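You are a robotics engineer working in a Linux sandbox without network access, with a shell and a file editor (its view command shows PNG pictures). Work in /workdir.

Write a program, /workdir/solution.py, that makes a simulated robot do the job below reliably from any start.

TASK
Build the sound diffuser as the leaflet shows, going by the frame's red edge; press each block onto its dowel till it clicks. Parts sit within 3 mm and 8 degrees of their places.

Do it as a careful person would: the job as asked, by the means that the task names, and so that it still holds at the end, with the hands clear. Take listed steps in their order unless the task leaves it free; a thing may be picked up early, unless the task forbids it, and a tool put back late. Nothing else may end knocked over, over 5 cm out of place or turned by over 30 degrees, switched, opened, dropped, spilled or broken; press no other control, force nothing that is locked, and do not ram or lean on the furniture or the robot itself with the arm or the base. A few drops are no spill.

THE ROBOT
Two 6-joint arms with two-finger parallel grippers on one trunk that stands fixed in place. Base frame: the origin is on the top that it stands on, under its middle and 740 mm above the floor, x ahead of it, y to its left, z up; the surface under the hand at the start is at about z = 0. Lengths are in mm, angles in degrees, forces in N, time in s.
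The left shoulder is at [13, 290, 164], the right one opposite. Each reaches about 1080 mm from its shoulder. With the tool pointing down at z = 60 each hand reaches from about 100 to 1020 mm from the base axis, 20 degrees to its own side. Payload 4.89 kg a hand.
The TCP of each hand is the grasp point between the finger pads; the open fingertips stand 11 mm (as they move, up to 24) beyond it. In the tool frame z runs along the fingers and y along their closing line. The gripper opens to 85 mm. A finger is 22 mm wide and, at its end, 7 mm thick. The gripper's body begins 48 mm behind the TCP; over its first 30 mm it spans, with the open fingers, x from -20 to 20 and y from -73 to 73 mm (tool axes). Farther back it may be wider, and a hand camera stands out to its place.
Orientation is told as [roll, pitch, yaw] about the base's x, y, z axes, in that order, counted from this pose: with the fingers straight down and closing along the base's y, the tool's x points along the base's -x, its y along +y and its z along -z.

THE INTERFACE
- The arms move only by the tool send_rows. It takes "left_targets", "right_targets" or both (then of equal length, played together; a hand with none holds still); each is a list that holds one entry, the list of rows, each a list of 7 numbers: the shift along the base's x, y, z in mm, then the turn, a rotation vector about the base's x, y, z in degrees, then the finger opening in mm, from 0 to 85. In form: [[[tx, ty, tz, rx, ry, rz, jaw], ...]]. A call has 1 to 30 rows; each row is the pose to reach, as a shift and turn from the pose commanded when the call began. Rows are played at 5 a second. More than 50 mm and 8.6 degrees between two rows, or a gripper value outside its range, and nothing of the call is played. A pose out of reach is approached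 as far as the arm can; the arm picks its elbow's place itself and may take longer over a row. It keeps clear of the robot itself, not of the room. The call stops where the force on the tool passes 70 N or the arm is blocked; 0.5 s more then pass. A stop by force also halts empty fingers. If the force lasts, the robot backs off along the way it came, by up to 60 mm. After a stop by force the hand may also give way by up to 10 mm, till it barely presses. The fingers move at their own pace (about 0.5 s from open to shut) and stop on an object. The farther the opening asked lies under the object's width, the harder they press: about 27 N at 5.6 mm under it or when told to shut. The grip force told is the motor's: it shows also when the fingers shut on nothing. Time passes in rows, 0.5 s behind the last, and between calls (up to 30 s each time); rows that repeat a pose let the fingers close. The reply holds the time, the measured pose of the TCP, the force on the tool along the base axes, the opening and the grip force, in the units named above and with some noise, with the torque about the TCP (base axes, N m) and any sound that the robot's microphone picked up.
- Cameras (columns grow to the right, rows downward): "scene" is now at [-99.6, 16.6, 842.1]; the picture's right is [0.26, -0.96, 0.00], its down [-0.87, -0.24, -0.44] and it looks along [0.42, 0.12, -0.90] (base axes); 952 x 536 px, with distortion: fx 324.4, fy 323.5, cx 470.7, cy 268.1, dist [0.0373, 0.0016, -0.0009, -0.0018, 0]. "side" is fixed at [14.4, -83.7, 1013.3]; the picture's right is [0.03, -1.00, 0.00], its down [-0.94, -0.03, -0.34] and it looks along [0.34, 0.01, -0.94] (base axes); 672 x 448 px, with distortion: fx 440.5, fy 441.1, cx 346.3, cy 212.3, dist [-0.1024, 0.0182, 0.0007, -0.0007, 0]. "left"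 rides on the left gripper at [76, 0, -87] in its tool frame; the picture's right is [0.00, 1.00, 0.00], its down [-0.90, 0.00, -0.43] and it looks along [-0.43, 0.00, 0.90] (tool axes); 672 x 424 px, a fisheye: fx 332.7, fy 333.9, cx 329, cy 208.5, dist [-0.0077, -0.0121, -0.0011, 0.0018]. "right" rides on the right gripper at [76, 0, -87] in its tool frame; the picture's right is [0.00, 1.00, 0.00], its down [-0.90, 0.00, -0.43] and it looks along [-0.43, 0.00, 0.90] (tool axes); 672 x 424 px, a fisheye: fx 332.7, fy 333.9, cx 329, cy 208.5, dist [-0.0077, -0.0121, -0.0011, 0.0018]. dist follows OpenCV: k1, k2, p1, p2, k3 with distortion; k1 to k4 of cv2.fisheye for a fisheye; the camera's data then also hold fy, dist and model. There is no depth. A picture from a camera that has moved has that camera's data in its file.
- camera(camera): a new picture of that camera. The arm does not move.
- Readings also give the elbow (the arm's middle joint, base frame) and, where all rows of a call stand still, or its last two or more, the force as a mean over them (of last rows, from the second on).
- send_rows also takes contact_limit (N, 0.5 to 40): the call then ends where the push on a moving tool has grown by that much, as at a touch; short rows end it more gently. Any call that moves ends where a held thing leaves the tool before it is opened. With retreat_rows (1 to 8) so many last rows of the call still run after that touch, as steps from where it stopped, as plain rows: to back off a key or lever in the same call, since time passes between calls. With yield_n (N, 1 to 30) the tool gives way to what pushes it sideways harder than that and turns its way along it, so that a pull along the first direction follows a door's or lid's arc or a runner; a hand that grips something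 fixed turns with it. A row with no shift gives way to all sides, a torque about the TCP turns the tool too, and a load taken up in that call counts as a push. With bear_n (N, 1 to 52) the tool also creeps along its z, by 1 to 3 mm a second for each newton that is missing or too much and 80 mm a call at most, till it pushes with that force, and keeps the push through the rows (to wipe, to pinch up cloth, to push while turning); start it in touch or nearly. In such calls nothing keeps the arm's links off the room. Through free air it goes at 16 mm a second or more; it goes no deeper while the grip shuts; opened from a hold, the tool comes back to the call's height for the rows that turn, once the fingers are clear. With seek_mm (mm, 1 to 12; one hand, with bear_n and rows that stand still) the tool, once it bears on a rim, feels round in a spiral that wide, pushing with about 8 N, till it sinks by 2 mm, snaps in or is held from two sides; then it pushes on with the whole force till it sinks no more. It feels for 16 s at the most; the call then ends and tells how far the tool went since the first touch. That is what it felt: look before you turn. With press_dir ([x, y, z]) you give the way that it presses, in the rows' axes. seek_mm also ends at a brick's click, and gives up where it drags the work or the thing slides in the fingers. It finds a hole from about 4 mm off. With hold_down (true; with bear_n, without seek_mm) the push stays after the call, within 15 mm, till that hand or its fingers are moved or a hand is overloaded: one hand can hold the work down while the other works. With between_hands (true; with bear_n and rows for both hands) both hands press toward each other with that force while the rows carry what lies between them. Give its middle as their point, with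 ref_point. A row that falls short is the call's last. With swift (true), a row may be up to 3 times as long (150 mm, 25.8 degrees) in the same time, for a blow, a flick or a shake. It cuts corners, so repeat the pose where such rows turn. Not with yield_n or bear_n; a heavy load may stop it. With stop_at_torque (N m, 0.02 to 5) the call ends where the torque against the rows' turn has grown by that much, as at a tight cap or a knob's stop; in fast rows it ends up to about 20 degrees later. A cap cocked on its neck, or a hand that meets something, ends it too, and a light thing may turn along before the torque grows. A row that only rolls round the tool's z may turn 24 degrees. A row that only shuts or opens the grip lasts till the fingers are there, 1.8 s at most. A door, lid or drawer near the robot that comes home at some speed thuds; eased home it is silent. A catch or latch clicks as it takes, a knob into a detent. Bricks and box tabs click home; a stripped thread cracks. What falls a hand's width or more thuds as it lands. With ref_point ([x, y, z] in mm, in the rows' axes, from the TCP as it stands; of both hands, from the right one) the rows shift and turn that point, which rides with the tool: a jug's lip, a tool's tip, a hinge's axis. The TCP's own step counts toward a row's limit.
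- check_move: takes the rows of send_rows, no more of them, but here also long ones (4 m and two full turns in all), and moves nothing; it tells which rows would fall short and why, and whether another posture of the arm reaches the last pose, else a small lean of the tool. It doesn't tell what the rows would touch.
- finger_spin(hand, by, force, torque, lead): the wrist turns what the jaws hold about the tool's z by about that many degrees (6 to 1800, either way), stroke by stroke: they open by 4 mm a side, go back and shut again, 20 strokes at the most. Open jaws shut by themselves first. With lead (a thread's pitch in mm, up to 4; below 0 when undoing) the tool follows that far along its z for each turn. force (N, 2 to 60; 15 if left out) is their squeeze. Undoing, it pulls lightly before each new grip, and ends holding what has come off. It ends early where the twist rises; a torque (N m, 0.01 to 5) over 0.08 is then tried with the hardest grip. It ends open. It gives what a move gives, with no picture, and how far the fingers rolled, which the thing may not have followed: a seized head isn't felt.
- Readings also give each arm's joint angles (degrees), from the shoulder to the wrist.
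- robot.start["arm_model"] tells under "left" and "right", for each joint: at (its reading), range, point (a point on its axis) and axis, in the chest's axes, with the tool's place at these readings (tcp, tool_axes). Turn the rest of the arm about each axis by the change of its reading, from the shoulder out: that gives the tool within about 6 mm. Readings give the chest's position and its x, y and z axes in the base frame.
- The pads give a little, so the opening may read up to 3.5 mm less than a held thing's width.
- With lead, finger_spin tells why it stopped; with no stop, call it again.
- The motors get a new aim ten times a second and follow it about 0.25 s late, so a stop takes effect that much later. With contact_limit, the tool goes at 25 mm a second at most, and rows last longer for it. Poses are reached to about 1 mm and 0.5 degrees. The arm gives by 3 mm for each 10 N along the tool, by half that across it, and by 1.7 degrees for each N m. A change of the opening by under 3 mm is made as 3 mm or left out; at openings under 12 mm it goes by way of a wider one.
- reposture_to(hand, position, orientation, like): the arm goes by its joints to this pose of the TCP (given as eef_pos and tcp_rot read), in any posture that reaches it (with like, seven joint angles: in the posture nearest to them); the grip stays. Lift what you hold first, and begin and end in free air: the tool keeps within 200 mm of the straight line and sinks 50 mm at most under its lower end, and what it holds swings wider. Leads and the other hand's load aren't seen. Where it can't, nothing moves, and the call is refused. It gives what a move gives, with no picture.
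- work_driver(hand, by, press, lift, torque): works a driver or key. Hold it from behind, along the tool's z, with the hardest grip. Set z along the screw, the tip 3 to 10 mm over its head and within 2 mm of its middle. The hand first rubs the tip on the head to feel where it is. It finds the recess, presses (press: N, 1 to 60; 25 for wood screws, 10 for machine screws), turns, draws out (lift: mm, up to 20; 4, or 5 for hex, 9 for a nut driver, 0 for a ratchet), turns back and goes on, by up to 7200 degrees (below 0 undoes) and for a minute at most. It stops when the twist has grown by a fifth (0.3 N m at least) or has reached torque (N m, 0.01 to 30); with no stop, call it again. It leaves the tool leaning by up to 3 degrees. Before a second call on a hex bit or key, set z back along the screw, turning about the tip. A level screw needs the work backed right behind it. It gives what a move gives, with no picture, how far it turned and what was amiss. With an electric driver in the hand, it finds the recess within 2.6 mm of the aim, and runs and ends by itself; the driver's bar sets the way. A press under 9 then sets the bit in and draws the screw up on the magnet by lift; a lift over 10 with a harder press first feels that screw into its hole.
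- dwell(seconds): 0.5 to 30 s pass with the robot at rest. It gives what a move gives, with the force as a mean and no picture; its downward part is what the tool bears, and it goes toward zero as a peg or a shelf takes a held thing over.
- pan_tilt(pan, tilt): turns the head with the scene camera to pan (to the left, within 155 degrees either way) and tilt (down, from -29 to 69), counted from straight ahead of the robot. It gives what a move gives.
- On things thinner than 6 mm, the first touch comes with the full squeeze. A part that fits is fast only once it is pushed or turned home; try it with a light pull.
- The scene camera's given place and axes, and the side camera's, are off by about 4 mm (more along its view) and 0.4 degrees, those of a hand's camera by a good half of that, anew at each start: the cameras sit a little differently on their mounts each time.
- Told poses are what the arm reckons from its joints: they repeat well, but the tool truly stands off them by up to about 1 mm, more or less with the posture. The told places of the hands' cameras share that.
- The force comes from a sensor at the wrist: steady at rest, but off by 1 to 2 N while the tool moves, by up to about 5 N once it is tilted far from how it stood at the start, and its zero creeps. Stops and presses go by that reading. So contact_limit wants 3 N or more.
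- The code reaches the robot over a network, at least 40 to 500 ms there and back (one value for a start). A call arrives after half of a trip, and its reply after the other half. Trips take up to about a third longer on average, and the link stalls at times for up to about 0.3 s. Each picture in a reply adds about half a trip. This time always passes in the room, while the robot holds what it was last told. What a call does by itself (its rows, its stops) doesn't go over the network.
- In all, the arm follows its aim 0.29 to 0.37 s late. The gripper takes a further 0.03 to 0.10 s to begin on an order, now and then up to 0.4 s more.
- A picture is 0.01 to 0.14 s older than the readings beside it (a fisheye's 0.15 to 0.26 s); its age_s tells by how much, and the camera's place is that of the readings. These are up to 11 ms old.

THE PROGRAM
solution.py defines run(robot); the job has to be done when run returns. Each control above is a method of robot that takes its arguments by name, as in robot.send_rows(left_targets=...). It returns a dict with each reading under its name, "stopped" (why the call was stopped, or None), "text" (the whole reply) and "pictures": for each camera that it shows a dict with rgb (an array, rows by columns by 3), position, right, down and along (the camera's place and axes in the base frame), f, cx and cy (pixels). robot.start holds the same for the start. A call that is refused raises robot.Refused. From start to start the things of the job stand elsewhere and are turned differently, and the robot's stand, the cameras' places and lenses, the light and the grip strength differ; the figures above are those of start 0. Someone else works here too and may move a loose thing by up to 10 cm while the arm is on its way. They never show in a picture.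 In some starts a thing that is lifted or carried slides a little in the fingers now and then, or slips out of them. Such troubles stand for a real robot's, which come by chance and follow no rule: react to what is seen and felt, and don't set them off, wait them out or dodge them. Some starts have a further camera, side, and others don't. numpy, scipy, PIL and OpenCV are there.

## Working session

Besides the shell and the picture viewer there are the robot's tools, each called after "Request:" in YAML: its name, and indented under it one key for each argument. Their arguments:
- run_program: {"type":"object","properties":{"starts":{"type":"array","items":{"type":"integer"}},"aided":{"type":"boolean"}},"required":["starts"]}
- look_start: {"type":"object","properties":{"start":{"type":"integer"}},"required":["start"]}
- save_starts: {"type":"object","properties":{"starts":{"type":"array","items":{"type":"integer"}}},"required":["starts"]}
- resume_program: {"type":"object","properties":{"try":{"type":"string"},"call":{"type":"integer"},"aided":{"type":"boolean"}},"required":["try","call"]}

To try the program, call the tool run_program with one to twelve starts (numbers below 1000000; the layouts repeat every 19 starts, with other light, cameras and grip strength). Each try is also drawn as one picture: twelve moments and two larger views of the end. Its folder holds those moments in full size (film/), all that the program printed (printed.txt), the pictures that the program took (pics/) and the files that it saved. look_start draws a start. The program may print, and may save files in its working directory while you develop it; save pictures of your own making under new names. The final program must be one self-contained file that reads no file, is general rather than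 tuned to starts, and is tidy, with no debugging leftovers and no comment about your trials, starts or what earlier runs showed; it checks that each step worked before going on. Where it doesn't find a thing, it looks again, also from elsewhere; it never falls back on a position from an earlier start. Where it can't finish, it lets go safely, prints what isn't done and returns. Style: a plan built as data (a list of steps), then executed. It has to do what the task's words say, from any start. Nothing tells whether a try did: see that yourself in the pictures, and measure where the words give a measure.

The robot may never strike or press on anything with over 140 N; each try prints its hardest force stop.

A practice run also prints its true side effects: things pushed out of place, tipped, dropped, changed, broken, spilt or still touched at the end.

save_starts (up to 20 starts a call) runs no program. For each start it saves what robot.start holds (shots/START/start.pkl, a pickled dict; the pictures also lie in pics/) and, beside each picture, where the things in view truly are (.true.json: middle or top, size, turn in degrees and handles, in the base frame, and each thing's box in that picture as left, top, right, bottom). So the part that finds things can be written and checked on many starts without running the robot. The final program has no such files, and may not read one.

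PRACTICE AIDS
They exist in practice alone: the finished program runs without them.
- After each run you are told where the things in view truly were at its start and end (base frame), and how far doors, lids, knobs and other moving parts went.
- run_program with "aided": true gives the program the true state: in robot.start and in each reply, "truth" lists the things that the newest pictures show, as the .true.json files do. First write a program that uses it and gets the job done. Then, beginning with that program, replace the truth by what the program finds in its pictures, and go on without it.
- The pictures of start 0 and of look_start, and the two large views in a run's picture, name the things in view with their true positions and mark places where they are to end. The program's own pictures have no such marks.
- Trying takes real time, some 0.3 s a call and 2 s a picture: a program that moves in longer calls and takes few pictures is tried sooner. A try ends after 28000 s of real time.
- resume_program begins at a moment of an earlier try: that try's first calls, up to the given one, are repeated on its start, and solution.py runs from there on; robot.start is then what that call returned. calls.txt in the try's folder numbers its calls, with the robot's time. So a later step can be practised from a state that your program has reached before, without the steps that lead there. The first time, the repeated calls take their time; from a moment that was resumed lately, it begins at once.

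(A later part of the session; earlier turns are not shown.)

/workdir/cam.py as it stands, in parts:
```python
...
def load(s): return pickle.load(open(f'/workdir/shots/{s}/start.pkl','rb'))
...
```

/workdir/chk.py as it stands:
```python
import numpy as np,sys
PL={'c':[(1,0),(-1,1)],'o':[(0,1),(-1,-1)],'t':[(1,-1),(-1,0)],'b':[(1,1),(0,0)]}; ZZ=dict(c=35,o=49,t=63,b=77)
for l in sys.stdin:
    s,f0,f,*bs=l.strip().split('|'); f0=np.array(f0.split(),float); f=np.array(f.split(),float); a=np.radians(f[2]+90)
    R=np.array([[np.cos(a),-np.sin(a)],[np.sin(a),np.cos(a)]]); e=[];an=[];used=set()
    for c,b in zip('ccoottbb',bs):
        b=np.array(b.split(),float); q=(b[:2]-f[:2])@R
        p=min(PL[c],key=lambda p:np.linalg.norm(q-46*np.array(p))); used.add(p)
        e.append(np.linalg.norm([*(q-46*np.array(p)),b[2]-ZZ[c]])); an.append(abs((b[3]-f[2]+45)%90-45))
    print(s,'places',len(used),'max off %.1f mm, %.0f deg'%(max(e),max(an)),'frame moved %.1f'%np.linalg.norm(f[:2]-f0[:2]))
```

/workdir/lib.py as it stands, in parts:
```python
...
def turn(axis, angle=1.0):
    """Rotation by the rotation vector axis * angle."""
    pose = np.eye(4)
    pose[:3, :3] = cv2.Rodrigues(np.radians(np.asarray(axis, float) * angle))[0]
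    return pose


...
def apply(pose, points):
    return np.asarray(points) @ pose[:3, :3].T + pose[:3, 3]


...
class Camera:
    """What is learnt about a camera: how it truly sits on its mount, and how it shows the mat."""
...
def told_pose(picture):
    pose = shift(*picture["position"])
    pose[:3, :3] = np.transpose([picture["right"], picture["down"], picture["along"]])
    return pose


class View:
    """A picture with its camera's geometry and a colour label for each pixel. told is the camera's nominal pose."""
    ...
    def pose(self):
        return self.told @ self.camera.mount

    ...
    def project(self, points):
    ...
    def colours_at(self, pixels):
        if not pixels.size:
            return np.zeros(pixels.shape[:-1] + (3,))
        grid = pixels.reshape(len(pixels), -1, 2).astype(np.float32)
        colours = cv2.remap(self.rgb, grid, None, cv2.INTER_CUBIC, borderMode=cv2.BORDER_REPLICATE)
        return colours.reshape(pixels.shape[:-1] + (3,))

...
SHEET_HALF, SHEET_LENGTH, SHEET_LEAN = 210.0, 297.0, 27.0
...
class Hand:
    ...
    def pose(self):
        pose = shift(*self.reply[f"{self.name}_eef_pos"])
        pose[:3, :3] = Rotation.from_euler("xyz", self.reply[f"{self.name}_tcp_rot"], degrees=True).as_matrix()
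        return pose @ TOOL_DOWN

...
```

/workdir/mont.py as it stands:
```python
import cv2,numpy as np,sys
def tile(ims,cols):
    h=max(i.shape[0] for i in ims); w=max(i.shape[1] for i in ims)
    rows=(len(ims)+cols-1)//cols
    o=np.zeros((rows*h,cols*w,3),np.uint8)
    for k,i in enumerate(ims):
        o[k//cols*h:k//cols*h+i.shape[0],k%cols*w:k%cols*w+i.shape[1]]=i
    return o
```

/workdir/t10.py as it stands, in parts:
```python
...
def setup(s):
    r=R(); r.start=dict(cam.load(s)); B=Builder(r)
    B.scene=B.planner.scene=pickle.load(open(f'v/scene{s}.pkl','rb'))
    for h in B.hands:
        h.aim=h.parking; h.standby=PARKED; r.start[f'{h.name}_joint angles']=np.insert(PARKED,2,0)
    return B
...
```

Request:
run_program:
  starts: [138,139,140,141,142,143,144,145,146,147]

```text
start 138: the program ran to its end; ended at 788 s after 307 calls; force stops 0; side effects: none; picture: runs/039_start138/film.png
truly, at the start (base frame, mm): diffuser frame middle [342.0, 37.0, 18.0], turned 84.0 degrees; cream diffuser block middle [225.0, 192.0, 28.0], turned 32.0 degrees; cream diffuser block middle [413.0, -137.0, 28.0], turned 159.0 degrees; orange diffuser block middle [420.0, 229.0, 31.0], turned -174.0 degrees; orange diffuser block middle [206.0, -187.0, 31.0], turned 133.0 degrees; teal diffuser block middle [335.0, 212.0, 56.0], turned -86.0 degrees; teal diffuser block middle [279.0, -138.0, 31.0], turned -16.0 degrees; brown diffuser block middle [195.0, 291.0, 30.0], turned -180.0 degrees; brown diffuser block middle [387.0, -240.0, 70.0], turned -95.0 degrees; diffuser leaflet middle [580.0, 91.0, 133.0], turned -89.0 degrees; second block board middle [318.0, -196.0, 4.0], turned -91.0 degrees; first block board middle [330.0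, 255.0, 4.0], turned -90.0 degrees
truly, at the end (base frame, mm): diffuser frame middle [342.0, 37.0, 18.0], turned 84.0 degrees; cream diffuser block middle [383.0, -14.0, 35.0], turned 174.0 degrees; cream diffuser block middle [296.0, 42.0, 35.0], turned 84.0 degrees; orange diffuser block middle [337.0, -9.0, 49.0], turned -97.0 degrees; orange diffuser block middle [393.0, 78.0, 49.0], turned -6.0 degrees; teal diffuser block middle [301.0, 88.0, 63.0], turned -6.0 degrees; teal diffuser block middle [388.0, 32.0, 63.0], turned 174.0 degrees; brown diffuser block middle [342.0, 37.0, 77.0], turned -7.0 degrees; brown diffuser block middle [291.0, -4.0, 77.0], turned 174.0 degrees

start 139: the program ran to its end; ended at 931 s after 420 calls; force stops 0; side effects: none; picture: runs/039_start139/film.png
truly, at the start (base frame, mm): diffuser frame middle [294.0, 42.0, 18.0], turned -89.0 degrees; cream diffuser block middle [370.0, 301.0, 28.0], turned 114.0 degrees; cream diffuser block middle [211.0, -186.0, 28.0], turned -98.0 degrees; orange diffuser block middle [199.0, 316.0, 31.0], turned 102.0 degrees; orange diffuser block middle [262.0, -261.0, 29.0], turned -89.0 degrees; teal diffuser block middle [311.0, 220.0, 56.0], turned -77.0 degrees; teal diffuser block middle [339.0, -97.0, 31.0], turned 120.0 degrees; brown diffuser block middle [272.0, 323.0, 31.0], turned 95.0 degrees; brown diffuser block middle [398.0, -242.0, 31.0], turned -79.0 degrees; diffuser leaflet middle [564.0, 67.0, 133.0], turned -87.0 degrees; second block board middle [307.0, -173.0, 4.0], turned -89.0 degrees
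truly, at the end (base frame, mm): diffuser frame middle [293.0, 44.0, 18.0], turned -89.0 degrees; cream diffuser block middle [339.0, 45.0, 35.0], turned 92.0 degrees; cream diffuser block middle [246.0, 89.0, 35.0], turned 91.0 degrees; orange diffuser block middle [292.0, 90.0, 49.0], turned 1.0 degrees; orange diffuser block middle [248.0, -3.0, 49.0], turned -88.0 degrees; teal diffuser block middle [340.0, -1.0, 63.0], turned -89.0 degrees; teal diffuser block middle [247.0, 43.0, 63.0], turned 1.0 degrees; brown diffuser block middle [338.0, 91.0, 77.0], turned 1.0 degrees; brown diffuser block middle [293.0, 44.0, 77.0], turned 1.0 degrees
The teal block for (-1, 0): the left hand was stopped in row 10 (left hand): the held thing left the tool; the commanded pose is now the measured one.
The brown block for (1, 1): the left hand was stopped in row 6 (left hand): the held thing left the tool; the commanded pose is now the measured one.

start 140: the program ran to its end; ended at 709 s after 328 calls; force stops 0; side effects: none; picture: runs/039_start140/film.png
truly, at the start (base frame, mm): diffuser frame middle [319.0, 40.0, 18.0], turned 66.0 degrees; cream diffuser block middle [313.0, 320.0, 28.0], turned 19.0 degrees; cream diffuser block middle [191.0, -163.0, 26.0], turned 179.0 degrees; orange diffuser block middle [226.0, 235.0, 31.0], turned -50.0 degrees; orange diffuser block middle [209.0, -243.0, 31.0], turned 87.0 degrees; teal diffuser block middle [323.0, 227.0, 56.0], turned -87.0 degrees; teal diffuser block middle [324.0, -209.0, 31.0], turned 149.0 degrees; brown diffuser block middle [389.0, 292.0, 31.0], turned 64.0 degrees; brown diffuser block middle [401.0, -221.0, 31.0], turned 62.0 degrees; diffuser leaflet middle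 [578.0, 53.0, 133.0], turned -91.0 degrees; second block board middle [323.0, -196.0, 4.0], turned -93.0 degrees
truly, at the end (base frame, mm): diffuser frame middle [318.0, 40.0, 18.0], turned 66.0 degrees; cream diffuser block middle [341.0, -21.0, 35.0], turned 66.0 degrees; cream diffuser block middle [276.0, 59.0, 35.0], turned -24.0 degrees; orange diffuser block middle [299.0, -2.0, 49.0], turned -114.0 degrees; orange diffuser block middle [379.0, 63.0, 49.0], turned 66.0 degrees; teal diffuser block middle [295.0, 101.0, 63.0], turned -114.0 degrees; teal diffuser block middle [360.0, 21.0, 63.0], turned -24.0 degrees; brown diffuser block middle [318.0, 40.0, 77.0], turned -24.0 degrees; brown diffuser block middle [257.0, 17.0, 77.0], turned 156.0 degrees

start 141: the program ran to its end; ended at 1764 s after 727 calls; force stops 0; side effects: none; picture: runs/039_start141/film.png
truly, at the start (base frame, mm): diffuser frame middle [319.0, 54.0, 18.0], turned -86.0 degrees; cream diffuser block middle [209.0, 312.0, 28.0], turned 24.0 degrees; cream diffuser block middle [188.0, -252.0, 26.0], turned 115.0 degrees; orange diffuser block middle [381.0, 231.0, 31.0], turned 177.0 degrees; orange diffuser block middle [405.0, -118.0, 31.0], turned -11.0 degrees; teal diffuser block middle [315.0, 219.0, 56.0], turned -79.0 degrees; teal diffuser block middle [316.0, -178.0, 31.0], turned 106.0 degrees; brown diffuser block middle [445.0, 319.0, 29.0], turned 7.0 degrees; brown diffuser block middle [403.0, -231.0, 31.0], turned -67.0 degrees; diffuser leaflet middle [561.0, 17.0, 133.0], turned -89.0 degrees; second block board middle [318.0, -184.0, 4.0], turned -87.0 degrees; first block board middle [305.0, 261.0, 4.0], turned -83.0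 degrees
truly, at the end (base frame, mm): diffuser frame middle [319.0, 55.0, 18.0], turned -87.0 degrees; cream diffuser block middle [270.0, 98.0, 35.0], turned 93.0 degrees; cream diffuser block middle [365.0, 58.0, 35.0], turned -87.0 degrees; orange diffuser block middle [316.0, 101.0, 49.0], turned -177.0 degrees; orange diffuser block middle [276.0, 6.0, 49.0], turned 4.0 degrees; teal diffuser block middle [368.0, 12.0, 63.0], turned -87.0 degrees; teal diffuser block middle [273.0, 52.0, 63.0], turned -86.0 degrees; brown diffuser block middle [319.0, 55.0, 77.0], turned 4.0 degrees; brown diffuser block middle [362.0, 104.0, 77.0], turned 93.0 degrees
The orange block for (0, 1): the right hand was stopped in row 12 (right hand): the held thing left the tool; the commanded pose is now the measured one.
The orange block for (0, 1): the orange block did not come to rest on the mat.
The orange block for (0, 1): the left hand was stopped in row 6 (left hand): the held thing left the tool; the commanded pose is now the measured one.
The teal block for (-1, 0): the left hand was stopped in row 9 (left hand): the held thing left the tool; the commanded pose is now the measured one.
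The teal block for (-1, 0): the right hand was stopped in row 19 (right hand): the held thing left the tool; the commanded pose is now the measured one.
The teal block for (-1, 0): the right hand was stopped in row 9 (right hand): the held thing left the tool; the commanded pose is now the measured one.
The teal block for (-1, 0): the right hand was stopped in row 17 (right hand): the held thing left the tool; the commanded pose is now the measured one.

start 142: the program ran to its end; ended at 850 s after 366 calls; force stops 0; side effects: none; picture: runs/039_start142/film.png
truly, at the start (base frame, mm): diffuser frame middle [269.0, 91.0, 18.0], turned 7.0 degrees; cream diffuser block middle [165.0, 273.0, 28.0], turned -101.0 degrees; cream diffuser block middle [138.0, -197.0, 25.0], turned 170.0 degrees; orange diffuser block middle [233.0, 338.0, 31.0], turned 33.0 degrees; orange diffuser block middle [355.0, -89.0, 31.0], turned -105.0 degrees; teal diffuser block middle [258.0, 268.0, 56.0], turned -89.0 degrees; teal diffuser block middle [289.0, -102.0, 31.0], turned 51.0 degrees; brown diffuser block middle [359.0, 367.0, 31.0], turned 40.0 degrees; brown diffuser block middle [353.0, -200.0, 31.0], turned -82.0 degrees; diffuser leaflet middle [538.0, 82.0, 133.0], turned -90.0 degrees
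truly, at the end (base frame, mm): diffuser frame middle [269.0, 91.0, 18.0], turned 7.0 degrees; cream diffuser block middle [264.0, 137.0, 35.0], turned 7.0 degrees; cream diffuser block middle [229.0, 40.0, 35.0], turned -173.0 degrees; orange diffuser block middle [321.0, 51.0, 49.0], turned -173.0 degrees; orange diffuser block middle [223.0, 86.0, 49.0], turned -173.0 degrees; teal diffuser block middle [309.0, 143.0, 63.0], turned -83.0 degrees; teal diffuser block middle [275.0, 46.0, 63.0], turned 97.0 degrees; brown diffuser block middle [269.0, 91.0, 77.0], turned -82.0 degrees; brown diffuser block middle [218.0, 132.0, 77.0], turned 97.0 degrees

start 143: the program ran to its end; ended at 732 s after 347 calls; force stops 0; side effects: none; picture: runs/039_start143/film.png
truly, at the start (base frame, mm): diffuser frame middle [320.0, 40.0, 18.0], turned -90.0 degrees; cream diffuser block middle [194.0, 296.0, 28.0], turned -148.0 degrees; cream diffuser block middle [255.0, -89.0, 27.0], turned -118.0 degrees; orange diffuser block middle [280.0, 315.0, 31.0], turned -50.0 degrees; orange diffuser block middle [211.0, -245.0, 31.0], turned -150.0 degrees; teal diffuser block middle [304.0, 217.0, 56.0], turned -99.0 degrees; teal diffuser block middle [353.0, -106.0, 31.0], turned 68.0 degrees; brown diffuser block middle [388.0, 311.0, 31.0], turned 33.0 degrees; brown diffuser block middle [384.0, -200.0, 31.0], turned 43.0 degrees; diffuser leaflet middle [570.0, 25.0, 133.0], turned -90.0 degrees; first block board middle [309.0, 260.0, 4.0], turned -103.0 degrees; second block board middle [330.0, -175.0, 4.0], turned -90.0 degrees
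truly, at the end (base frame, mm): diffuser frame middle [321.0, 41.0, 18.0], turned -90.0 degrees; cream diffuser block middle [275.0, 87.0, 35.0], turned 0.0 degrees; cream diffuser block middle [368.0, 41.0, 35.0], turned 180.0 degrees; orange diffuser block middle [275.0, -5.0, 49.0], turned -90.0 degrees; orange diffuser block middle [322.0, 87.0, 49.0], turned 90.0 degrees; teal diffuser block middle [367.0, -5.0, 63.0], turned -91.0 degrees; teal diffuser block middle [275.0, 41.0, 63.0], turned 180.0 degrees; brown diffuser block middle [368.0, 87.0, 77.0], turned 180.0 degrees; brown diffuser block middle [321.0, 41.0, 77.0], turned -1.0 degrees

start 144: the program ran to its end; ended at 978 s after 384 calls; force stops 0; side effects: none; picture: runs/039_start144/film.png
truly, at the start (base frame, mm): diffuser frame middle [365.0, 37.0, 18.0], turned -92.0 degrees; cream diffuser block middle [303.0, 303.0, 28.0], turned 8.0 degrees; cream diffuser block middle [194.0, -87.0, 25.0], turned -164.0 degrees; orange diffuser block middle [205.0, 200.0, 31.0], turned 1.0 degrees; orange diffuser block middle [420.0, -145.0, 31.0], turned 60.0 degrees; teal diffuser block middle [294.0, 227.0, 56.0], turned -80.0 degrees; teal diffuser block middle [333.0, -196.0, 31.0], turned 64.0 degrees; brown diffuser block middle [365.0, 208.0, 31.0], turned -100.0 degrees; brown diffuser block middle [427.0, -219.0, 31.0], turned 69.0 degrees; diffuser leaflet middle [570.0, 40.0, 133.0], turned -90.0 degrees
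truly, at the end (base frame, mm): diffuser frame middle [364.0, 37.0, 18.0], turned -92.0 degrees; cream diffuser block middle [411.0, 35.0, 35.0], turned 88.0 degrees; cream diffuser block middle [320.0, 85.0, 35.0], turned -92.0 degrees; orange diffuser block middle [366.0, 83.0, 49.0], turned 88.0 degrees; orange diffuser block middle [316.0, -8.0, 49.0], turned -2.0 degrees; teal diffuser block middle [409.0, -11.0, 63.0], turned -92.0 degrees; teal diffuser block middle [318.0, 39.0, 63.0], turned -3.0 degrees; brown diffuser block middle [412.0, 81.0, 77.0], turned 178.0 degrees; brown diffuser block middle [364.0, 37.0, 77.0], turned -2.0 degrees

start 145: the program ran to its end; ended at 855 s after 343 calls; force stops 0; side effects: none; picture: runs/039_start145/film.png
truly, at the start (base frame, mm): diffuser frame middle [342.0, 99.0, 18.0], turned 2.0 degrees; cream diffuser block middle [191.0, 275.0, 25.0], turned 28.0 degrees; cream diffuser block middle [407.0, -182.0, 28.0], turned 137.0 degrees; orange diffuser block middle [412.0, 324.0, 31.0], turned 19.0 degrees; orange diffuser block middle [198.0, -171.0, 31.0], turned 142.0 degrees; teal diffuser block middle [335.0, 262.0, 56.0], turned -86.0 degrees; teal diffuser block middle [285.0, -145.0, 31.0], turned -114.0 degrees; brown diffuser block middle [331.0, 360.0, 31.0], turned 176.0 degrees; brown diffuser block middle [389.0, -94.0, 31.0], turned 25.0 degrees; diffuser leaflet middle [573.0, 174.0, 133.0], turned -88.0 degrees; second block board middle [298.0, -128.0, 4.0], turned -92.0 degrees; first block board middle [330.0, 305.0, 4.0], turned -90.0 degrees
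truly, at the end (base frame, mm): diffuser frame middle [342.0, 99.0, 18.0], turned 2.0 degrees; cream diffuser block middle [341.0, 145.0, 35.0], turned 92.0 degrees; cream diffuser block middle [298.0, 51.0, 35.0], turned -88.0 degrees; orange diffuser block middle [296.0, 97.0, 49.0], turned -178.0 degrees; orange diffuser block middle [390.0, 54.0, 49.0], turned 1.0 degrees; teal diffuser block middle [387.0, 146.0, 63.0], turned 2.0 degrees; teal diffuser block middle [344.0, 53.0, 63.0], turned -88.0 degrees; brown diffuser block middle [342.0, 99.0, 77.0], turned 2.0 degrees; brown diffuser block middle [295.0, 144.0, 77.0], turned -88.0 degrees

start 146: the program ran to its end; ended at 714 s after 337 calls; force stops 0; side effects: none; picture: runs/039_start146/film.png
truly, at the start (base frame, mm): diffuser frame middle [257.0, 38.0, 18.0], turned -96.0 degrees; cream diffuser block middle [144.0, 226.0, 28.0], turned -98.0 degrees; cream diffuser block middle [143.0, -127.0, 26.0], turned 114.0 degrees; orange diffuser block middle [163.0, 301.0, 31.0], turned -5.0 degrees; orange diffuser block middle [376.0, -113.0, 31.0], turned 164.0 degrees; teal diffuser block middle [260.0, 214.0, 56.0], turned -88.0 degrees; teal diffuser block middle [307.0, -162.0, 31.0], turned 59.0 degrees; brown diffuser block middle [334.0, 259.0, 31.0], turned -105.0 degrees; brown diffuser block middle [398.0, -232.0, 31.0], turned -10.0 degrees; diffuser leaflet middle [524.0, 154.0, 133.0], turned -89.0 degrees
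truly, at the end (base frame, mm): diffuser frame middle [254.0, 39.0, 18.0], turned -96.0 degrees; cream diffuser block middle [213.0, 90.0, 35.0], turned -7.0 degrees; cream diffuser block middle [300.0, 35.0, 35.0], turned 84.0 degrees; orange diffuser block middle [204.0, -2.0, 49.0], turned -96.0 degrees; orange diffuser block middle [259.0, 85.0, 49.0], turned 84.0 degrees; teal diffuser block middle [296.0, -11.0, 63.0], turned -96.0 degrees; teal diffuser block middle [208.0, 44.0, 63.0], turned -6.0 degrees; brown diffuser block middle [305.0, 81.0, 77.0], turned -6.0 degrees; brown diffuser block middle [254.0, 39.0, 77.0], turned -6.0 degrees

start 147: the program ran to its end; ended at 1050 s after 455 calls; force stops 0; side effects: none; picture: runs/039_start147/film.png
truly, at the start (base frame, mm): diffuser frame middle [320.0, 40.0, 18.0], turned -90.0 degrees; cream diffuser block middle [195.0, 257.0, 28.0], turned 6.0 degrees; cream diffuser block middle [227.0, -113.0, 28.0], turned -137.0 degrees; orange diffuser block middle [388.0, 181.0, 29.0], turned -92.0 degrees; orange diffuser block middle [225.0, -270.0, 29.0], turned -95.0 degrees; teal diffuser block middle [316.0, 232.0, 56.0], turned -88.0 degrees; teal diffuser block middle [371.0, -141.0, 31.0], turned -17.0 degrees; brown diffuser block middle [424.0, 325.0, 31.0], turned -18.0 degrees; brown diffuser block middle [416.0, -245.0, 31.0], turned -13.0 degrees; diffuser leaflet middle [580.0, 44.0, 133.0], turned -88.0 degrees; second block board middle [319.0, -191.0, 4.0], turned -95.0 degrees; first block board middle [312.0, 275.0, 4.0], turned -92.0 degrees
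truly, at the end (base frame, mm): diffuser frame middle [319.0, 39.0, 18.0], turned -90.0 degrees; cream diffuser block middle [365.0, 40.0, 35.0], turned 90.0 degrees; cream diffuser block middle [273.0, 85.0, 35.0], turned 90.0 degrees; orange diffuser block middle [319.0, 85.0, 49.0], turned 91.0 degrees; orange diffuser block middle [273.0, -7.0, 49.0], turned -89.0 degrees; teal diffuser block middle [366.0, -7.0, 63.0], turned -90.0 degrees; teal diffuser block middle [273.0, 39.0, 63.0], turned -179.0 degrees; brown diffuser block middle [319.0, 39.0, 77.0], turned -89.0 degrees; brown diffuser block middle [365.0, 86.0, 77.0], turned 1.0 degrees
The teal block for (-1, 0): the left hand was stopped in row 5 (left hand): the held thing left the tool; the commanded pose is now the measured one.
The teal block for (-1, 0): the left hand was stopped in row 9 (left hand): the held thing left the tool; the commanded pose is now the measured one.
The teal block for (-1, 0): the left hand was stopped in row 6 (left hand): the held thing left the tool; the commanded pose is now the measured one.
```

```bash
cd /workdir && python chk.py <<'EOF'
135|222 94|224 94 -94|182 143 35 175|271 90 35 -94|175 51 49 86|228 140 49 -5|267 44 63 -95|178 97 63 -94|224 94 77 86|274 136 77 85
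138|342 37|342 37 84|383 -14 35 174|296 42 35 84|337 -9 49 -97|393 78 49 -6|301 88 63 -6|388 32 63 174|342 37 77 -7|291 -4 77 174
139|294 42|293 44 -89|339 45 35 92|246 89 35 91|292 90 49 1|248 -3 49 -88|340 -1 63 -89|247 43 63 1|338 91 77 1|293 44 77 1
140|319 40|318 40 66|341 -21 35 66|276 59 35 -24|299 -2 49 -114|379 63 49 66|295 101 63 -114|360 21 63 -24|318 40 77 -24|257 17 77 156
141|319 54|319 55 -87|270 98 35 93|365 58 35 -87|316 101 49 -177|276 6 49 4|368 12 63 -87|273 52 63 -86|319 55 77 4|362 104 77 93
142|269 91|269 91 7|264 137 35 7|229 40 35 -173|321 51 49 -173|223 86 49 -173|309 143 63 -83|275 46 63 97|269 91 77 -82|218 132 77 97
143|320 40|321 41 -90|275 87 35 0|368 41 35 180|275 -5 49 -90|322 87 49 90|367 -5 63 -91|275 41 63 180|368 87 77 180|321 41 77 -1
144|365 37|364 37 -92|411 35 35 88|320 85 35 -92|366 83 49 88|316 -8 49 -2|409 -11 63 -92|318 39 63 -3|412 81 77 178|364 37 77 -2
145|342 99|342 99 2|341 145 35 92|298 51 35 -88|296 97 49 -178|390 54 49 1|387 146 63 2|344 53 63 -88|342 99 77 2|295 144 77 -88
146|257 38|254 39 -96|213 90 35 -7|300 35 35 84|204 -2 49 -96|259 85 49 84|296 -11 63 -96|208 44 63 -6|305 81 77 -6|254 39 77 -6
147|320 40|319 39 -90|365 40 35 90|273 85 35 90|319 85 49 91|273 -7 49 -89|366 -7 63 -90|273 39 63 -179|319 39 77 -89|365 86 77 1
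EOF
```

```text
135 places 8 max off 1.4 mm, 1 deg frame moved 2.0
138 places 8 max off 0.4 mm, 1 deg frame moved 0.0
139 places 8 max off 0.3 mm, 1 deg frame moved 2.2
140 places 8 max off 0.4 mm, 0 deg frame moved 1.0
141 places 8 max off 0.8 mm, 1 deg frame moved 1.0
142 places 8 max off 1.0 mm, 1 deg frame moved 0.0
143 places 8 max off 1.0 mm, 1 deg frame moved 1.4
144 places 8 max off 1.1 mm, 1 deg frame moved 1.0
145 places 8 max off 0.9 mm, 1 deg frame moved 0.0
146 places 8 max off 1.2 mm, 1 deg frame moved 3.2
147 places 8 max off 1.0 mm, 1 deg frame moved 1.4
```

View /workdir/runs/039_start141/film.png

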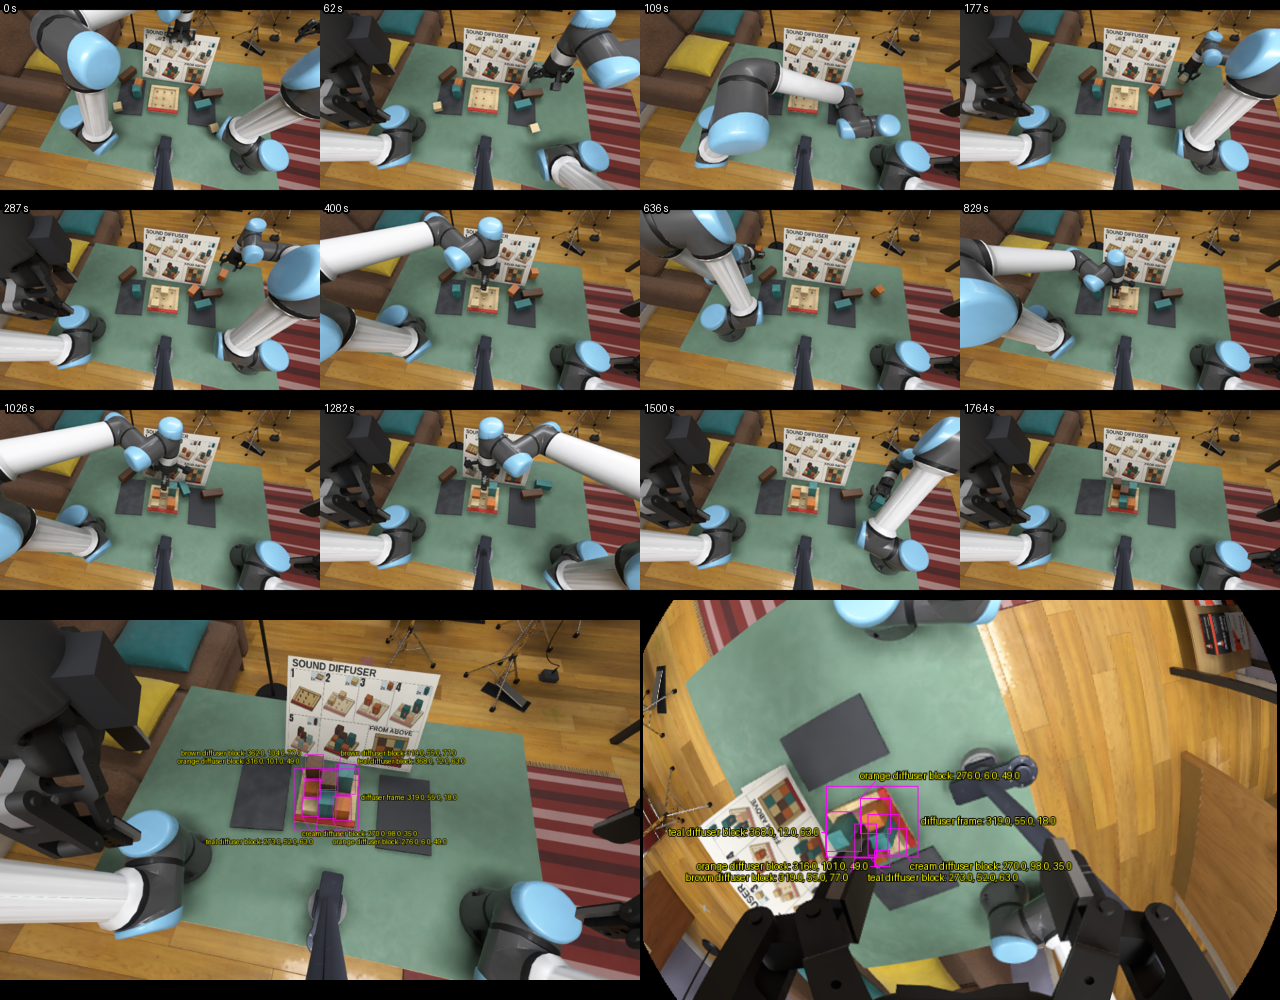

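Request:
run_program:
  starts: [148,149,150,151,152,153,154,155,156]

```text
start 148: the program ran to its end; ended at 1194 s after 509 calls; force stops 0; side effects: none; picture: runs/040_start148/film.png
truly, at the start (base frame, mm): diffuser frame middle [296.0, 47.0, 18.0], turned -92.0 degrees; cream diffuser block middle [198.0, 211.0, 28.0], turned -130.0 degrees; cream diffuser block middle [214.0, -139.0, 28.0], turned -99.0 degrees; orange diffuser block middle [393.0, 241.0, 31.0], turned 165.0 degrees; orange diffuser block middle [220.0, -241.0, 31.0], turned 86.0 degrees; teal diffuser block middle [304.0, 208.0, 56.0], turned -85.0 degrees; teal diffuser block middle [333.0, -118.0, 31.0], turned 116.0 degrees; brown diffuser block middle [340.0, 319.0, 31.0], turned 69.0 degrees; brown diffuser block middle [384.0, -237.0, 31.0], turned 169.0 degrees; diffuser leaflet middle [566.0, 48.0, 133.0], turned -93.0 degrees; second block board middle [299.0, -188.0, 4.0], turned -94.0 degrees; first block board middle [299.0, 251.0, 4.0], turned -89.0 degrees
truly, at the end (base frame, mm): diffuser frame middle [296.0, 46.0, 18.0], turned -92.0 degrees; cream diffuser block middle [343.0, 45.0, 35.0], turned -92.0 degrees; cream diffuser block middle [252.0, 94.0, 35.0], turned 88.0 degrees; orange diffuser block middle [298.0, 93.0, 49.0], turned -2.0 degrees; orange diffuser block middle [249.0, 2.0, 49.0], turned -92.0 degrees; teal diffuser block middle [341.0, -1.0, 63.0], turned -2.0 degrees; teal diffuser block middle [250.0, 48.0, 63.0], turned 178.0 degrees; brown diffuser block middle [296.0, 46.0, 77.0], turned -92.0 degrees; brown diffuser block middle [344.0, 91.0, 77.0], turned 178.0 degrees
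The orange block for (-1, -1): the right hand was stopped in row 5 (right hand): the held thing left the tool; the commanded pose is now the measured one.
The orange block for (-1, -1): the left hand was stopped in row 4 (left hand): the held thing left the tool; the commanded pose is now the measured one.
The brown block for (1, 1): the left hand was stopped in row 1 (left hand): the held thing left the tool; the commanded pose is now the measured one.
The brown block for (1, 1): the left hand was stopped in row 7 (left hand): the held thing left the tool; the commanded pose is now the measured one.

start 149: the program ran to its end; ended at 979 s after 402 calls; force stops 0; side effects: none; picture: runs/040_start149/film.png
truly, at the start (base frame, mm): diffuser frame middle [271.0, 52.0, 18.0], turned -6.0 degrees; cream diffuser block middle [364.0, 209.0, 28.0], turned -31.0 degrees; cream diffuser block middle [202.0, -107.0, 28.0], turned 31.0 degrees; orange diffuser block middle [277.0, 311.0, 31.0], turned 72.0 degrees; orange diffuser block middle [195.0, -198.0, 31.0], turned -79.0 degrees; teal diffuser block middle [295.0, 236.0, 56.0], turned -86.0 degrees; teal diffuser block middle [319.0, -105.0, 31.0], turned 119.0 degrees; brown diffuser block middle [344.0, 307.0, 31.0], turned 87.0 degrees; brown diffuser block middle [388.0, -235.0, 31.0], turned -81.0 degrees; diffuser leaflet middle [569.0, 123.0, 133.0], turned -94.0 degrees
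truly, at the end (base frame, mm): diffuser frame middle [270.0, 52.0, 18.0], turned -6.0 degrees; cream diffuser block middle [275.0, 98.0, 35.0], turned 84.0 degrees; cream diffuser block middle [220.0, 11.0, 35.0], turned 174.0 degrees; orange diffuser block middle [312.0, 2.0, 49.0], turned -5.0 degrees; orange diffuser block middle [224.0, 57.0, 49.0], turned 174.0 degrees; teal diffuser block middle [321.0, 93.0, 63.0], turned -96.0 degrees; teal diffuser block middle [266.0, 6.0, 63.0], turned -95.0 degrees; brown diffuser block middle [270.0, 52.0, 77.0], turned 84.0 degrees; brown diffuser block middle [229.0, 103.0, 77.0], turned -5.0 degrees
The orange block for (0, 1): the fingers did not close on the orange block.

start 150: the program ran to its end; ended at 870 s after 357 calls; force stops 0; side effects: none; picture: runs/040_start150/film.png
truly, at the start (base frame, mm): diffuser frame middle [321.0, 0.0, 18.0], turned 108.0 degrees; cream diffuser block middle [300.0, 260.0, 28.0], turned 168.0 degrees; cream diffuser block middle [327.0, -311.0, 27.0], turned -142.0 degrees; orange diffuser block middle [193.0, 270.0, 31.0], turned 94.0 degrees; orange diffuser block middle [213.0, -258.0, 31.0], turned -149.0 degrees; teal diffuser block middle [309.0, 179.0, 56.0], turned -89.0 degrees; teal diffuser block middle [347.0, -220.0, 31.0], turned -87.0 degrees; brown diffuser block middle [378.0, 261.0, 70.0], turned -100.0 degrees; brown diffuser block middle [415.0, -247.0, 31.0], turned -70.0 degrees; diffuser leaflet middle [570.0, -10.0, 133.0], turned -90.0 degrees; second block board middle [330.0, -225.0, 4.0], turned -90.0 degrees; first block board middle [306.0, 222.0, 4.0], turned -93.0 degrees
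truly, at the end (base frame, mm): diffuser frame middle [322.0, 0.0, 18.0], turned 108.0 degrees; cream diffuser block middle [380.0, -30.0, 35.0], turned -72.0 degrees; cream diffuser block middle [278.0, -14.0, 35.0], turned -162.0 degrees; orange diffuser block middle [336.0, -44.0, 49.0], turned -72.0 degrees; orange diffuser block middle [352.0, 58.0, 49.0], turned 18.0 degrees; teal diffuser block middle [264.0, 30.0, 63.0], turned 18.0 degrees; teal diffuser block middle [366.0, 14.0, 63.0], turned 18.0 degrees; brown diffuser block middle [292.0, -58.0, 77.0], turned 108.0 degrees; brown diffuser block middle [322.0, 0.0, 77.0], turned 18.0 degrees

start 151: the program ran to its end; ended at 1071 s after 412 calls; force stops 0; side effects: none; picture: runs/040_start151/film.png
truly, at the start (base frame, mm): diffuser frame middle [332.0, 70.0, 18.0], turned -90.0 degrees; cream diffuser block middle [188.0, 225.0, 27.0], turned 106.0 degrees; cream diffuser block middle [213.0, -254.0, 28.0], turned -20.0 degrees; orange diffuser block middle [228.0, 328.0, 31.0], turned -103.0 degrees; orange diffuser block middle [404.0, -232.0, 31.0], turned 54.0 degrees; teal diffuser block middle [326.0, 217.0, 56.0], turned -88.0 degrees; teal diffuser block middle [299.0, -213.0, 31.0], turned 152.0 degrees; brown diffuser block middle [328.0, 293.0, 31.0], turned 151.0 degrees; brown diffuser block middle [394.0, -111.0, 31.0], turned 83.0 degrees; diffuser leaflet middle [570.0, 50.0, 133.0], turned -92.0 degrees; first block board middle [323.0, 260.0, 4.0], turned -92.0 degrees
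truly, at the end (base frame, mm): diffuser frame middle [334.0, 69.0, 18.0], turned -89.0 degrees; cream diffuser block middle [380.0, 70.0, 35.0], turned 91.0 degrees; cream diffuser block middle [287.0, 115.0, 35.0], turned -89.0 degrees; orange diffuser block middle [289.0, 23.0, 49.0], turned -179.0 degrees; orange diffuser block middle [333.0, 116.0, 49.0], turned 89.0 degrees; teal diffuser block middle [381.0, 24.0, 63.0], turned -89.0 degrees; teal diffuser block middle [288.0, 69.0, 63.0], turned -179.0 degrees; brown diffuser block middle [334.0, 69.0, 77.0], turned 1.0 degrees; brown diffuser block middle [380.0, 116.0, 77.0], turned 2.0 degrees
The orange block for (-1, -1): the left hand was stopped in row 9 (left hand): the force on the tool changed by as much as was asked; the commanded pose now lies on the row's line, as far along as the tool got.
The brown block for (0, 0): the left hand was stopped in row 5 (left hand): the held thing left the tool; the commanded pose is now the measured one.

start 152: the program ran to its end; ended at 687 s after 308 calls; force stops 0; side effects: none; picture: runs/040_start152/film.png
truly, at the start (base frame, mm): diffuser frame middle [325.0, 40.0, 18.0], turned -98.0 degrees; cream diffuser block middle [234.0, 213.0, 28.0], turned -99.0 degrees; cream diffuser block middle [242.0, -132.0, 28.0], turned -95.0 degrees; orange diffuser block middle [233.0, 311.0, 31.0], turned 4.0 degrees; orange diffuser block middle [394.0, -143.0, 31.0], turned 33.0 degrees; teal diffuser block middle [327.0, 212.0, 56.0], turned -87.0 degrees; teal diffuser block middle [319.0, -198.0, 31.0], turned -100.0 degrees; brown diffuser block middle [370.0, 294.0, 31.0], turned 120.0 degrees; brown diffuser block middle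 [400.0, -218.0, 70.0], turned -94.0 degrees; diffuser leaflet middle [580.0, 55.0, 133.0], turned -89.0 degrees
truly, at the end (base frame, mm): diffuser frame middle [325.0, 39.0, 18.0], turned -99.0 degrees; cream diffuser block middle [370.0, 32.0, 35.0], turned -98.0 degrees; cream diffuser block middle [286.0, 92.0, 35.0], turned 82.0 degrees; orange diffuser block middle [272.0, 0.0, 49.0], turned 82.0 degrees; orange diffuser block middle [331.0, 85.0, 49.0], turned 172.0 degrees; teal diffuser block middle [363.0, -14.0, 63.0], turned -98.0 degrees; teal diffuser block middle [279.0, 46.0, 63.0], turned 172.0 degrees; brown diffuser block middle [325.0, 39.0, 77.0], turned -8.0 degrees; brown diffuser block middle [377.0, 78.0, 77.0], turned 82.0 degrees

start 153: the program ran to its end; ended at 760 s after 337 calls; force stops 0; side effects: none; picture: runs/040_start153/film.png
truly, at the start (base frame, mm): diffuser frame middle [304.0, 37.0, 18.0], turned -92.0 degrees; cream diffuser block middle [355.0, 189.0, 27.0], turned -56.0 degrees; cream diffuser block middle [250.0, -100.0, 28.0], turned -10.0 degrees; orange diffuser block middle [251.0, 320.0, 31.0], turned -1.0 degrees; orange diffuser block middle [202.0, -212.0, 31.0], turned 89.0 degrees; teal diffuser block middle [272.0, 245.0, 56.0], turned -94.0 degrees; teal diffuser block middle [352.0, -109.0, 31.0], turned 64.0 degrees; brown diffuser block middle [368.0, 284.0, 31.0], turned 69.0 degrees; brown diffuser block middle [399.0, -183.0, 31.0], turned 0.0 degrees; diffuser leaflet middle [570.0, 40.0, 133.0], turned -90.0 degrees; second block board middle [320.0, -181.0, 4.0], turned -95.0 degrees
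truly, at the end (base frame, mm): diffuser frame middle [304.0, 37.0, 18.0], turned -92.0 degrees; cream diffuser block middle [350.0, 35.0, 35.0], turned -2.0 degrees; cream diffuser block middle [259.0, 84.0, 35.0], turned 178.0 degrees; orange diffuser block middle [306.0, 83.0, 49.0], turned 88.0 degrees; orange diffuser block middle [256.0, -8.0, 49.0], turned 178.0 degrees; teal diffuser block middle [349.0, -11.0, 63.0], turned 88.0 degrees; teal diffuser block middle [258.0, 38.0, 63.0], turned -2.0 degrees; brown diffuser block middle [352.0, 81.0, 77.0], turned -2.0 degrees; brown diffuser block middle [304.0, 37.0, 77.0], turned 88.0 degrees

start 154: the program ran to its end; ended at 1345 s after 525 calls; force stops 0; side effects: none; picture: runs/040_start154/film.png
truly, at the start (base frame, mm): diffuser frame middle [222.0, 94.0, 18.0], turned -95.0 degrees; cream diffuser block middle [136.0, 263.0, 26.0], turned 74.0 degrees; cream diffuser block middle [145.0, -71.0, 25.0], turned 85.0 degrees; orange diffuser block middle [231.0, 339.0, 31.0], turned 13.0 degrees; orange diffuser block middle [153.0, -200.0, 31.0], turned -120.0 degrees; teal diffuser block middle [274.0, 255.0, 56.0], turned -89.0 degrees; teal diffuser block middle [263.0, -59.0, 31.0], turned 136.0 degrees; brown diffuser block middle [327.0, 363.0, 31.0], turned 101.0 degrees; brown diffuser block middle [352.0, -157.0, 31.0], turned -175.0 degrees; diffuser leaflet middle [532.0, 107.0, 133.0], turned -90.0 degrees
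truly, at the end (base frame, mm): diffuser frame middle [224.0, 94.0, 18.0], turned -95.0 degrees; cream diffuser block middle [181.0, 144.0, 35.0], turned 175.0 degrees; cream diffuser block middle [270.0, 90.0, 35.0], turned -95.0 degrees; orange diffuser block middle [174.0, 52.0, 49.0], turned 85.0 degrees; orange diffuser block middle [227.0, 140.0, 49.0], turned 175.0 degrees; teal diffuser block middle [178.0, 98.0, 63.0], turned -95.0 degrees; teal diffuser block middle [266.0, 44.0, 63.0], turned -95.0 degrees; brown diffuser block middle [273.0, 136.0, 77.0], turned 85.0 degrees; brown diffuser block middle [224.0, 94.0, 77.0], turned 85.0 degrees
The orange block for (-1, -1): the right hand was stopped in row 14 (right hand): the held thing left the tool; the commanded pose is now the measured one.
The orange block for (-1, -1): the right hand was stopped in row 6 (right hand): the held thing left the tool; the commanded pose is now the measured one.
The teal block for (-1, 0): the left hand was stopped in row 6 (left hand): the held thing left the tool; the commanded pose is now the measured one.

start 155: the program ran to its end; ended at 907 s after 385 calls; force stops 0; side effects: none; picture: runs/040_start155/film.png
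truly, at the start (base frame, mm): diffuser frame middle [246.0, 46.0, 18.0], turned 72.0 degrees; cream diffuser block middle [219.0, 212.0, 28.0], turned -54.0 degrees; cream diffuser block middle [397.0, -160.0, 28.0], turned -10.0 degrees; orange diffuser block middle [195.0, 319.0, 29.0], turned 180.0 degrees; orange diffuser block middle [207.0, -224.0, 31.0], turned 170.0 degrees; teal diffuser block middle [335.0, 212.0, 56.0], turned -86.0 degrees; teal diffuser block middle [328.0, -134.0, 56.0], turned -79.0 degrees; brown diffuser block middle [315.0, 324.0, 31.0], turned 136.0 degrees; brown diffuser block middle [365.0, -263.0, 30.0], turned -86.0 degrees; diffuser leaflet middle [580.0, 22.0, 133.0], turned -88.0 degrees; second block board middle [326.0, -178.0, 4.0], turned -86.0 degrees; first block board middle [330.0, 255.0, 4.0], turned -90.0 degrees
truly, at the end (base frame, mm): diffuser frame middle [245.0, 45.0, 18.0], turned 71.0 degrees; cream diffuser block middle [274.0, -14.0, 35.0], turned 162.0 degrees; cream diffuser block middle [201.0, 60.0, 35.0], turned 161.0 degrees; orange diffuser block middle [304.0, 74.0, 49.0], turned -18.0 degrees; orange diffuser block middle [230.0, 1.0, 49.0], turned 161.0 degrees; teal diffuser block middle [289.0, 30.0, 63.0], turned 161.0 degrees; teal diffuser block middle [216.0, 103.0, 63.0], turned -20.0 degrees; brown diffuser block middle [187.0, 16.0, 77.0], turned 161.0 degrees; brown diffuser block middle [245.0, 45.0, 77.0], turned -18.0 degrees
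The orange block for (-1, -1): the right hand was stopped in row 6 (right hand): the force on the tool changed by as much as was asked; the commanded pose now lies on the row's line, as far along as the tool got.
The brown block for (1, 1): the left hand was stopped in row 6 (left hand): the held thing left the tool; the commanded pose is now the measured one.

start 156: the program ran to its end; ended at 915 s after 376 calls; force stops 0; side effects: none; picture: runs/040_start156/film.png
truly, at the start (base frame, mm): diffuser frame middle [193.0, 82.0, 18.0], turned -93.0 degrees; cream diffuser block middle [179.0, 296.0, 28.0], turned -106.0 degrees; cream diffuser block middle [352.0, -83.0, 28.0], turned -17.0 degrees; orange diffuser block middle [172.0, 367.0, 31.0], turned -136.0 degrees; orange diffuser block middle [206.0, -214.0, 29.0], turned -99.0 degrees; teal diffuser block middle [271.0, 284.0, 56.0], turned -94.0 degrees; teal diffuser block middle [241.0, -93.0, 31.0], turned -135.0 degrees; brown diffuser block middle [317.0, 349.0, 31.0], turned 125.0 degrees; brown diffuser block middle [369.0, -200.0, 31.0], turned -28.0 degrees; diffuser leaflet middle [530.0, 103.0, 133.0], turned -89.0 degrees
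truly, at the end (base frame, mm): diffuser frame middle [194.0, 81.0, 18.0], turned -93.0 degrees; cream diffuser block middle [240.0, 79.0, 35.0], turned 177.0 degrees; cream diffuser block middle [151.0, 130.0, 35.0], turned 177.0 degrees; orange diffuser block middle [146.0, 38.0, 49.0], turned -94.0 degrees; orange diffuser block middle [197.0, 127.0, 49.0], turned -93.0 degrees; teal diffuser block middle [238.0, 33.0, 63.0], turned 86.0 degrees; teal diffuser block middle [148.0, 84.0, 63.0], turned 177.0 degrees; brown diffuser block middle [243.0, 125.0, 77.0], turned 86.0 degrees; brown diffuser block middle [194.0, 81.0, 77.0], turned 177.0 degrees
```

```bash
cd /workdir && python chk.py <<'EOF'
148|296 47|296 46 -92|343 45 35 -92|252 94 35 88|298 93 49 -2|249 2 49 -92|341 -1 63 -2|250 48 63 178|296 46 77 -92|344 91 77 178
149|271 52|270 52 -6|275 98 35 84|220 11 35 174|312 2 49 -5|224 57 49 174|321 93 63 -96|266 6 63 -95|270 52 77 84|229 103 77 -5
150|321 0|322 0 108|380 -30 35 -72|278 -14 35 -162|336 -44 49 -72|352 58 49 18|264 30 63 18|366 14 63 18|292 -58 77 108|322 0 77 18
151|332 70|334 69 -89|380 70 35 91|287 115 35 -89|289 23 49 -179|333 116 49 89|381 24 63 -89|288 69 63 -179|334 69 77 1|380 116 77 2
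152|325 40|325 39 -99|370 32 35 -98|286 92 35 82|272 0 49 82|331 85 49 172|363 -14 63 -98|279 46 63 172|325 39 77 -8|377 78 77 82
153|304 37|304 37 -92|350 35 35 -2|259 84 35 178|306 83 49 88|256 -8 49 178|349 -11 63 88|258 38 63 -2|352 81 77 -2|304 37 77 88
154|222 94|224 94 -95|181 144 35 175|270 90 35 -95|174 52 49 85|227 140 49 175|178 98 63 -95|266 44 63 -95|273 136 77 85|224 94 77 85
155|246 46|245 45 71|274 -14 35 162|201 60 35 161|304 74 49 -18|230 1 49 161|289 30 63 161|216 103 63 -20|187 16 77 161|245 45 77 -18
156|193 82|194 81 -93|240 79 35 177|151 130 35 177|146 38 49 -94|197 127 49 -93|238 33 63 86|148 84 63 177|243 125 77 86|194 81 77 177
EOF
cat runs/039_*/printed.txt runs/040_*/printed.txt | grep -c "left the tool"; grep -l "left the tool" runs/039_*/printed.txt runs/040_*/printed.txt | wc -l; grep -c "Not done" runs/039_*/printed.txt runs/040_*/printed.txt | grep -v ':0'
cat > t54.py <<'EOF'
# the leaflet, rectified, from each layout's survey pictures
from dry import *
import glob,json,os
from mont import tile
ims=[]
for run in sorted(glob.glob('runs/039_*')+glob.glob('runs/040_*')):
    s=int(run.split('start')[1]); B=setup(s%19); lf=B.scene.leaflet
    u,v=np.meshgrid(np.arange(210,-210,-1.4),np.arange(297,0,-1.4))
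    pts=apply(lf.pose@turn(Y,SHEET_LEAN),np.stack([0*u,u,v],-1)); best=None
    for f in sorted(glob.glob(run+'/pics/0[0-4]*.json')):
        if 'true' in f or '/000' in f: continue
        c=json.load(open(f)); c['rgb']=cv2.imread(f[:-5]+'.png')[:,:,::-1]
        cm=Camera(); V=View(c,cm,told_pose(c)); px=V.project(pts)
        ok=(px[...,0]>0)&(px[...,0]<671)&(px[...,1]>0)&(px[...,1]<423)
        im=V.colours_at(px).clip(0,255)*ok[...,None]
        m=(im[120:,150:].mean(-1)>50).mean()*2+(im.mean(-1)>50).mean()
        if best is None or m>best[0]: best=(m,im)
    im=np.ascontiguousarray(best[1][:,:,::-1].astype(np.uint8)); cv2.putText(im,str(s),(2,14),0,.5,(255,0,0),2); ims.append(im)
ims.append(ims[0]*0)
cv2.imwrite('v/leaflets.png',np.vstack([np.hstack(ims[i:i+5]) for i in range(0,20,5)]))
EOF
python t54.py
```

```text
148 places 8 max off 1.2 mm, 0 deg frame moved 1.0
149 places 8 max off 1.2 mm, 1 deg frame moved 1.0
150 places 8 max off 0.5 mm, 0 deg frame moved 1.0
151 places 8 max off 1.0 mm, 2 deg frame moved 2.2
152 places 8 max off 1.3 mm, 1 deg frame moved 1.0
153 places 8 max off 0.9 mm, 0 deg frame moved 0.0
154 places 8 max off 1.2 mm, 0 deg frame moved 2.0
155 places 8 max off 0.7 mm, 1 deg frame moved 1.4
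156 places 8 max off 0.8 mm, 1 deg frame moved 1.4
20
7
```

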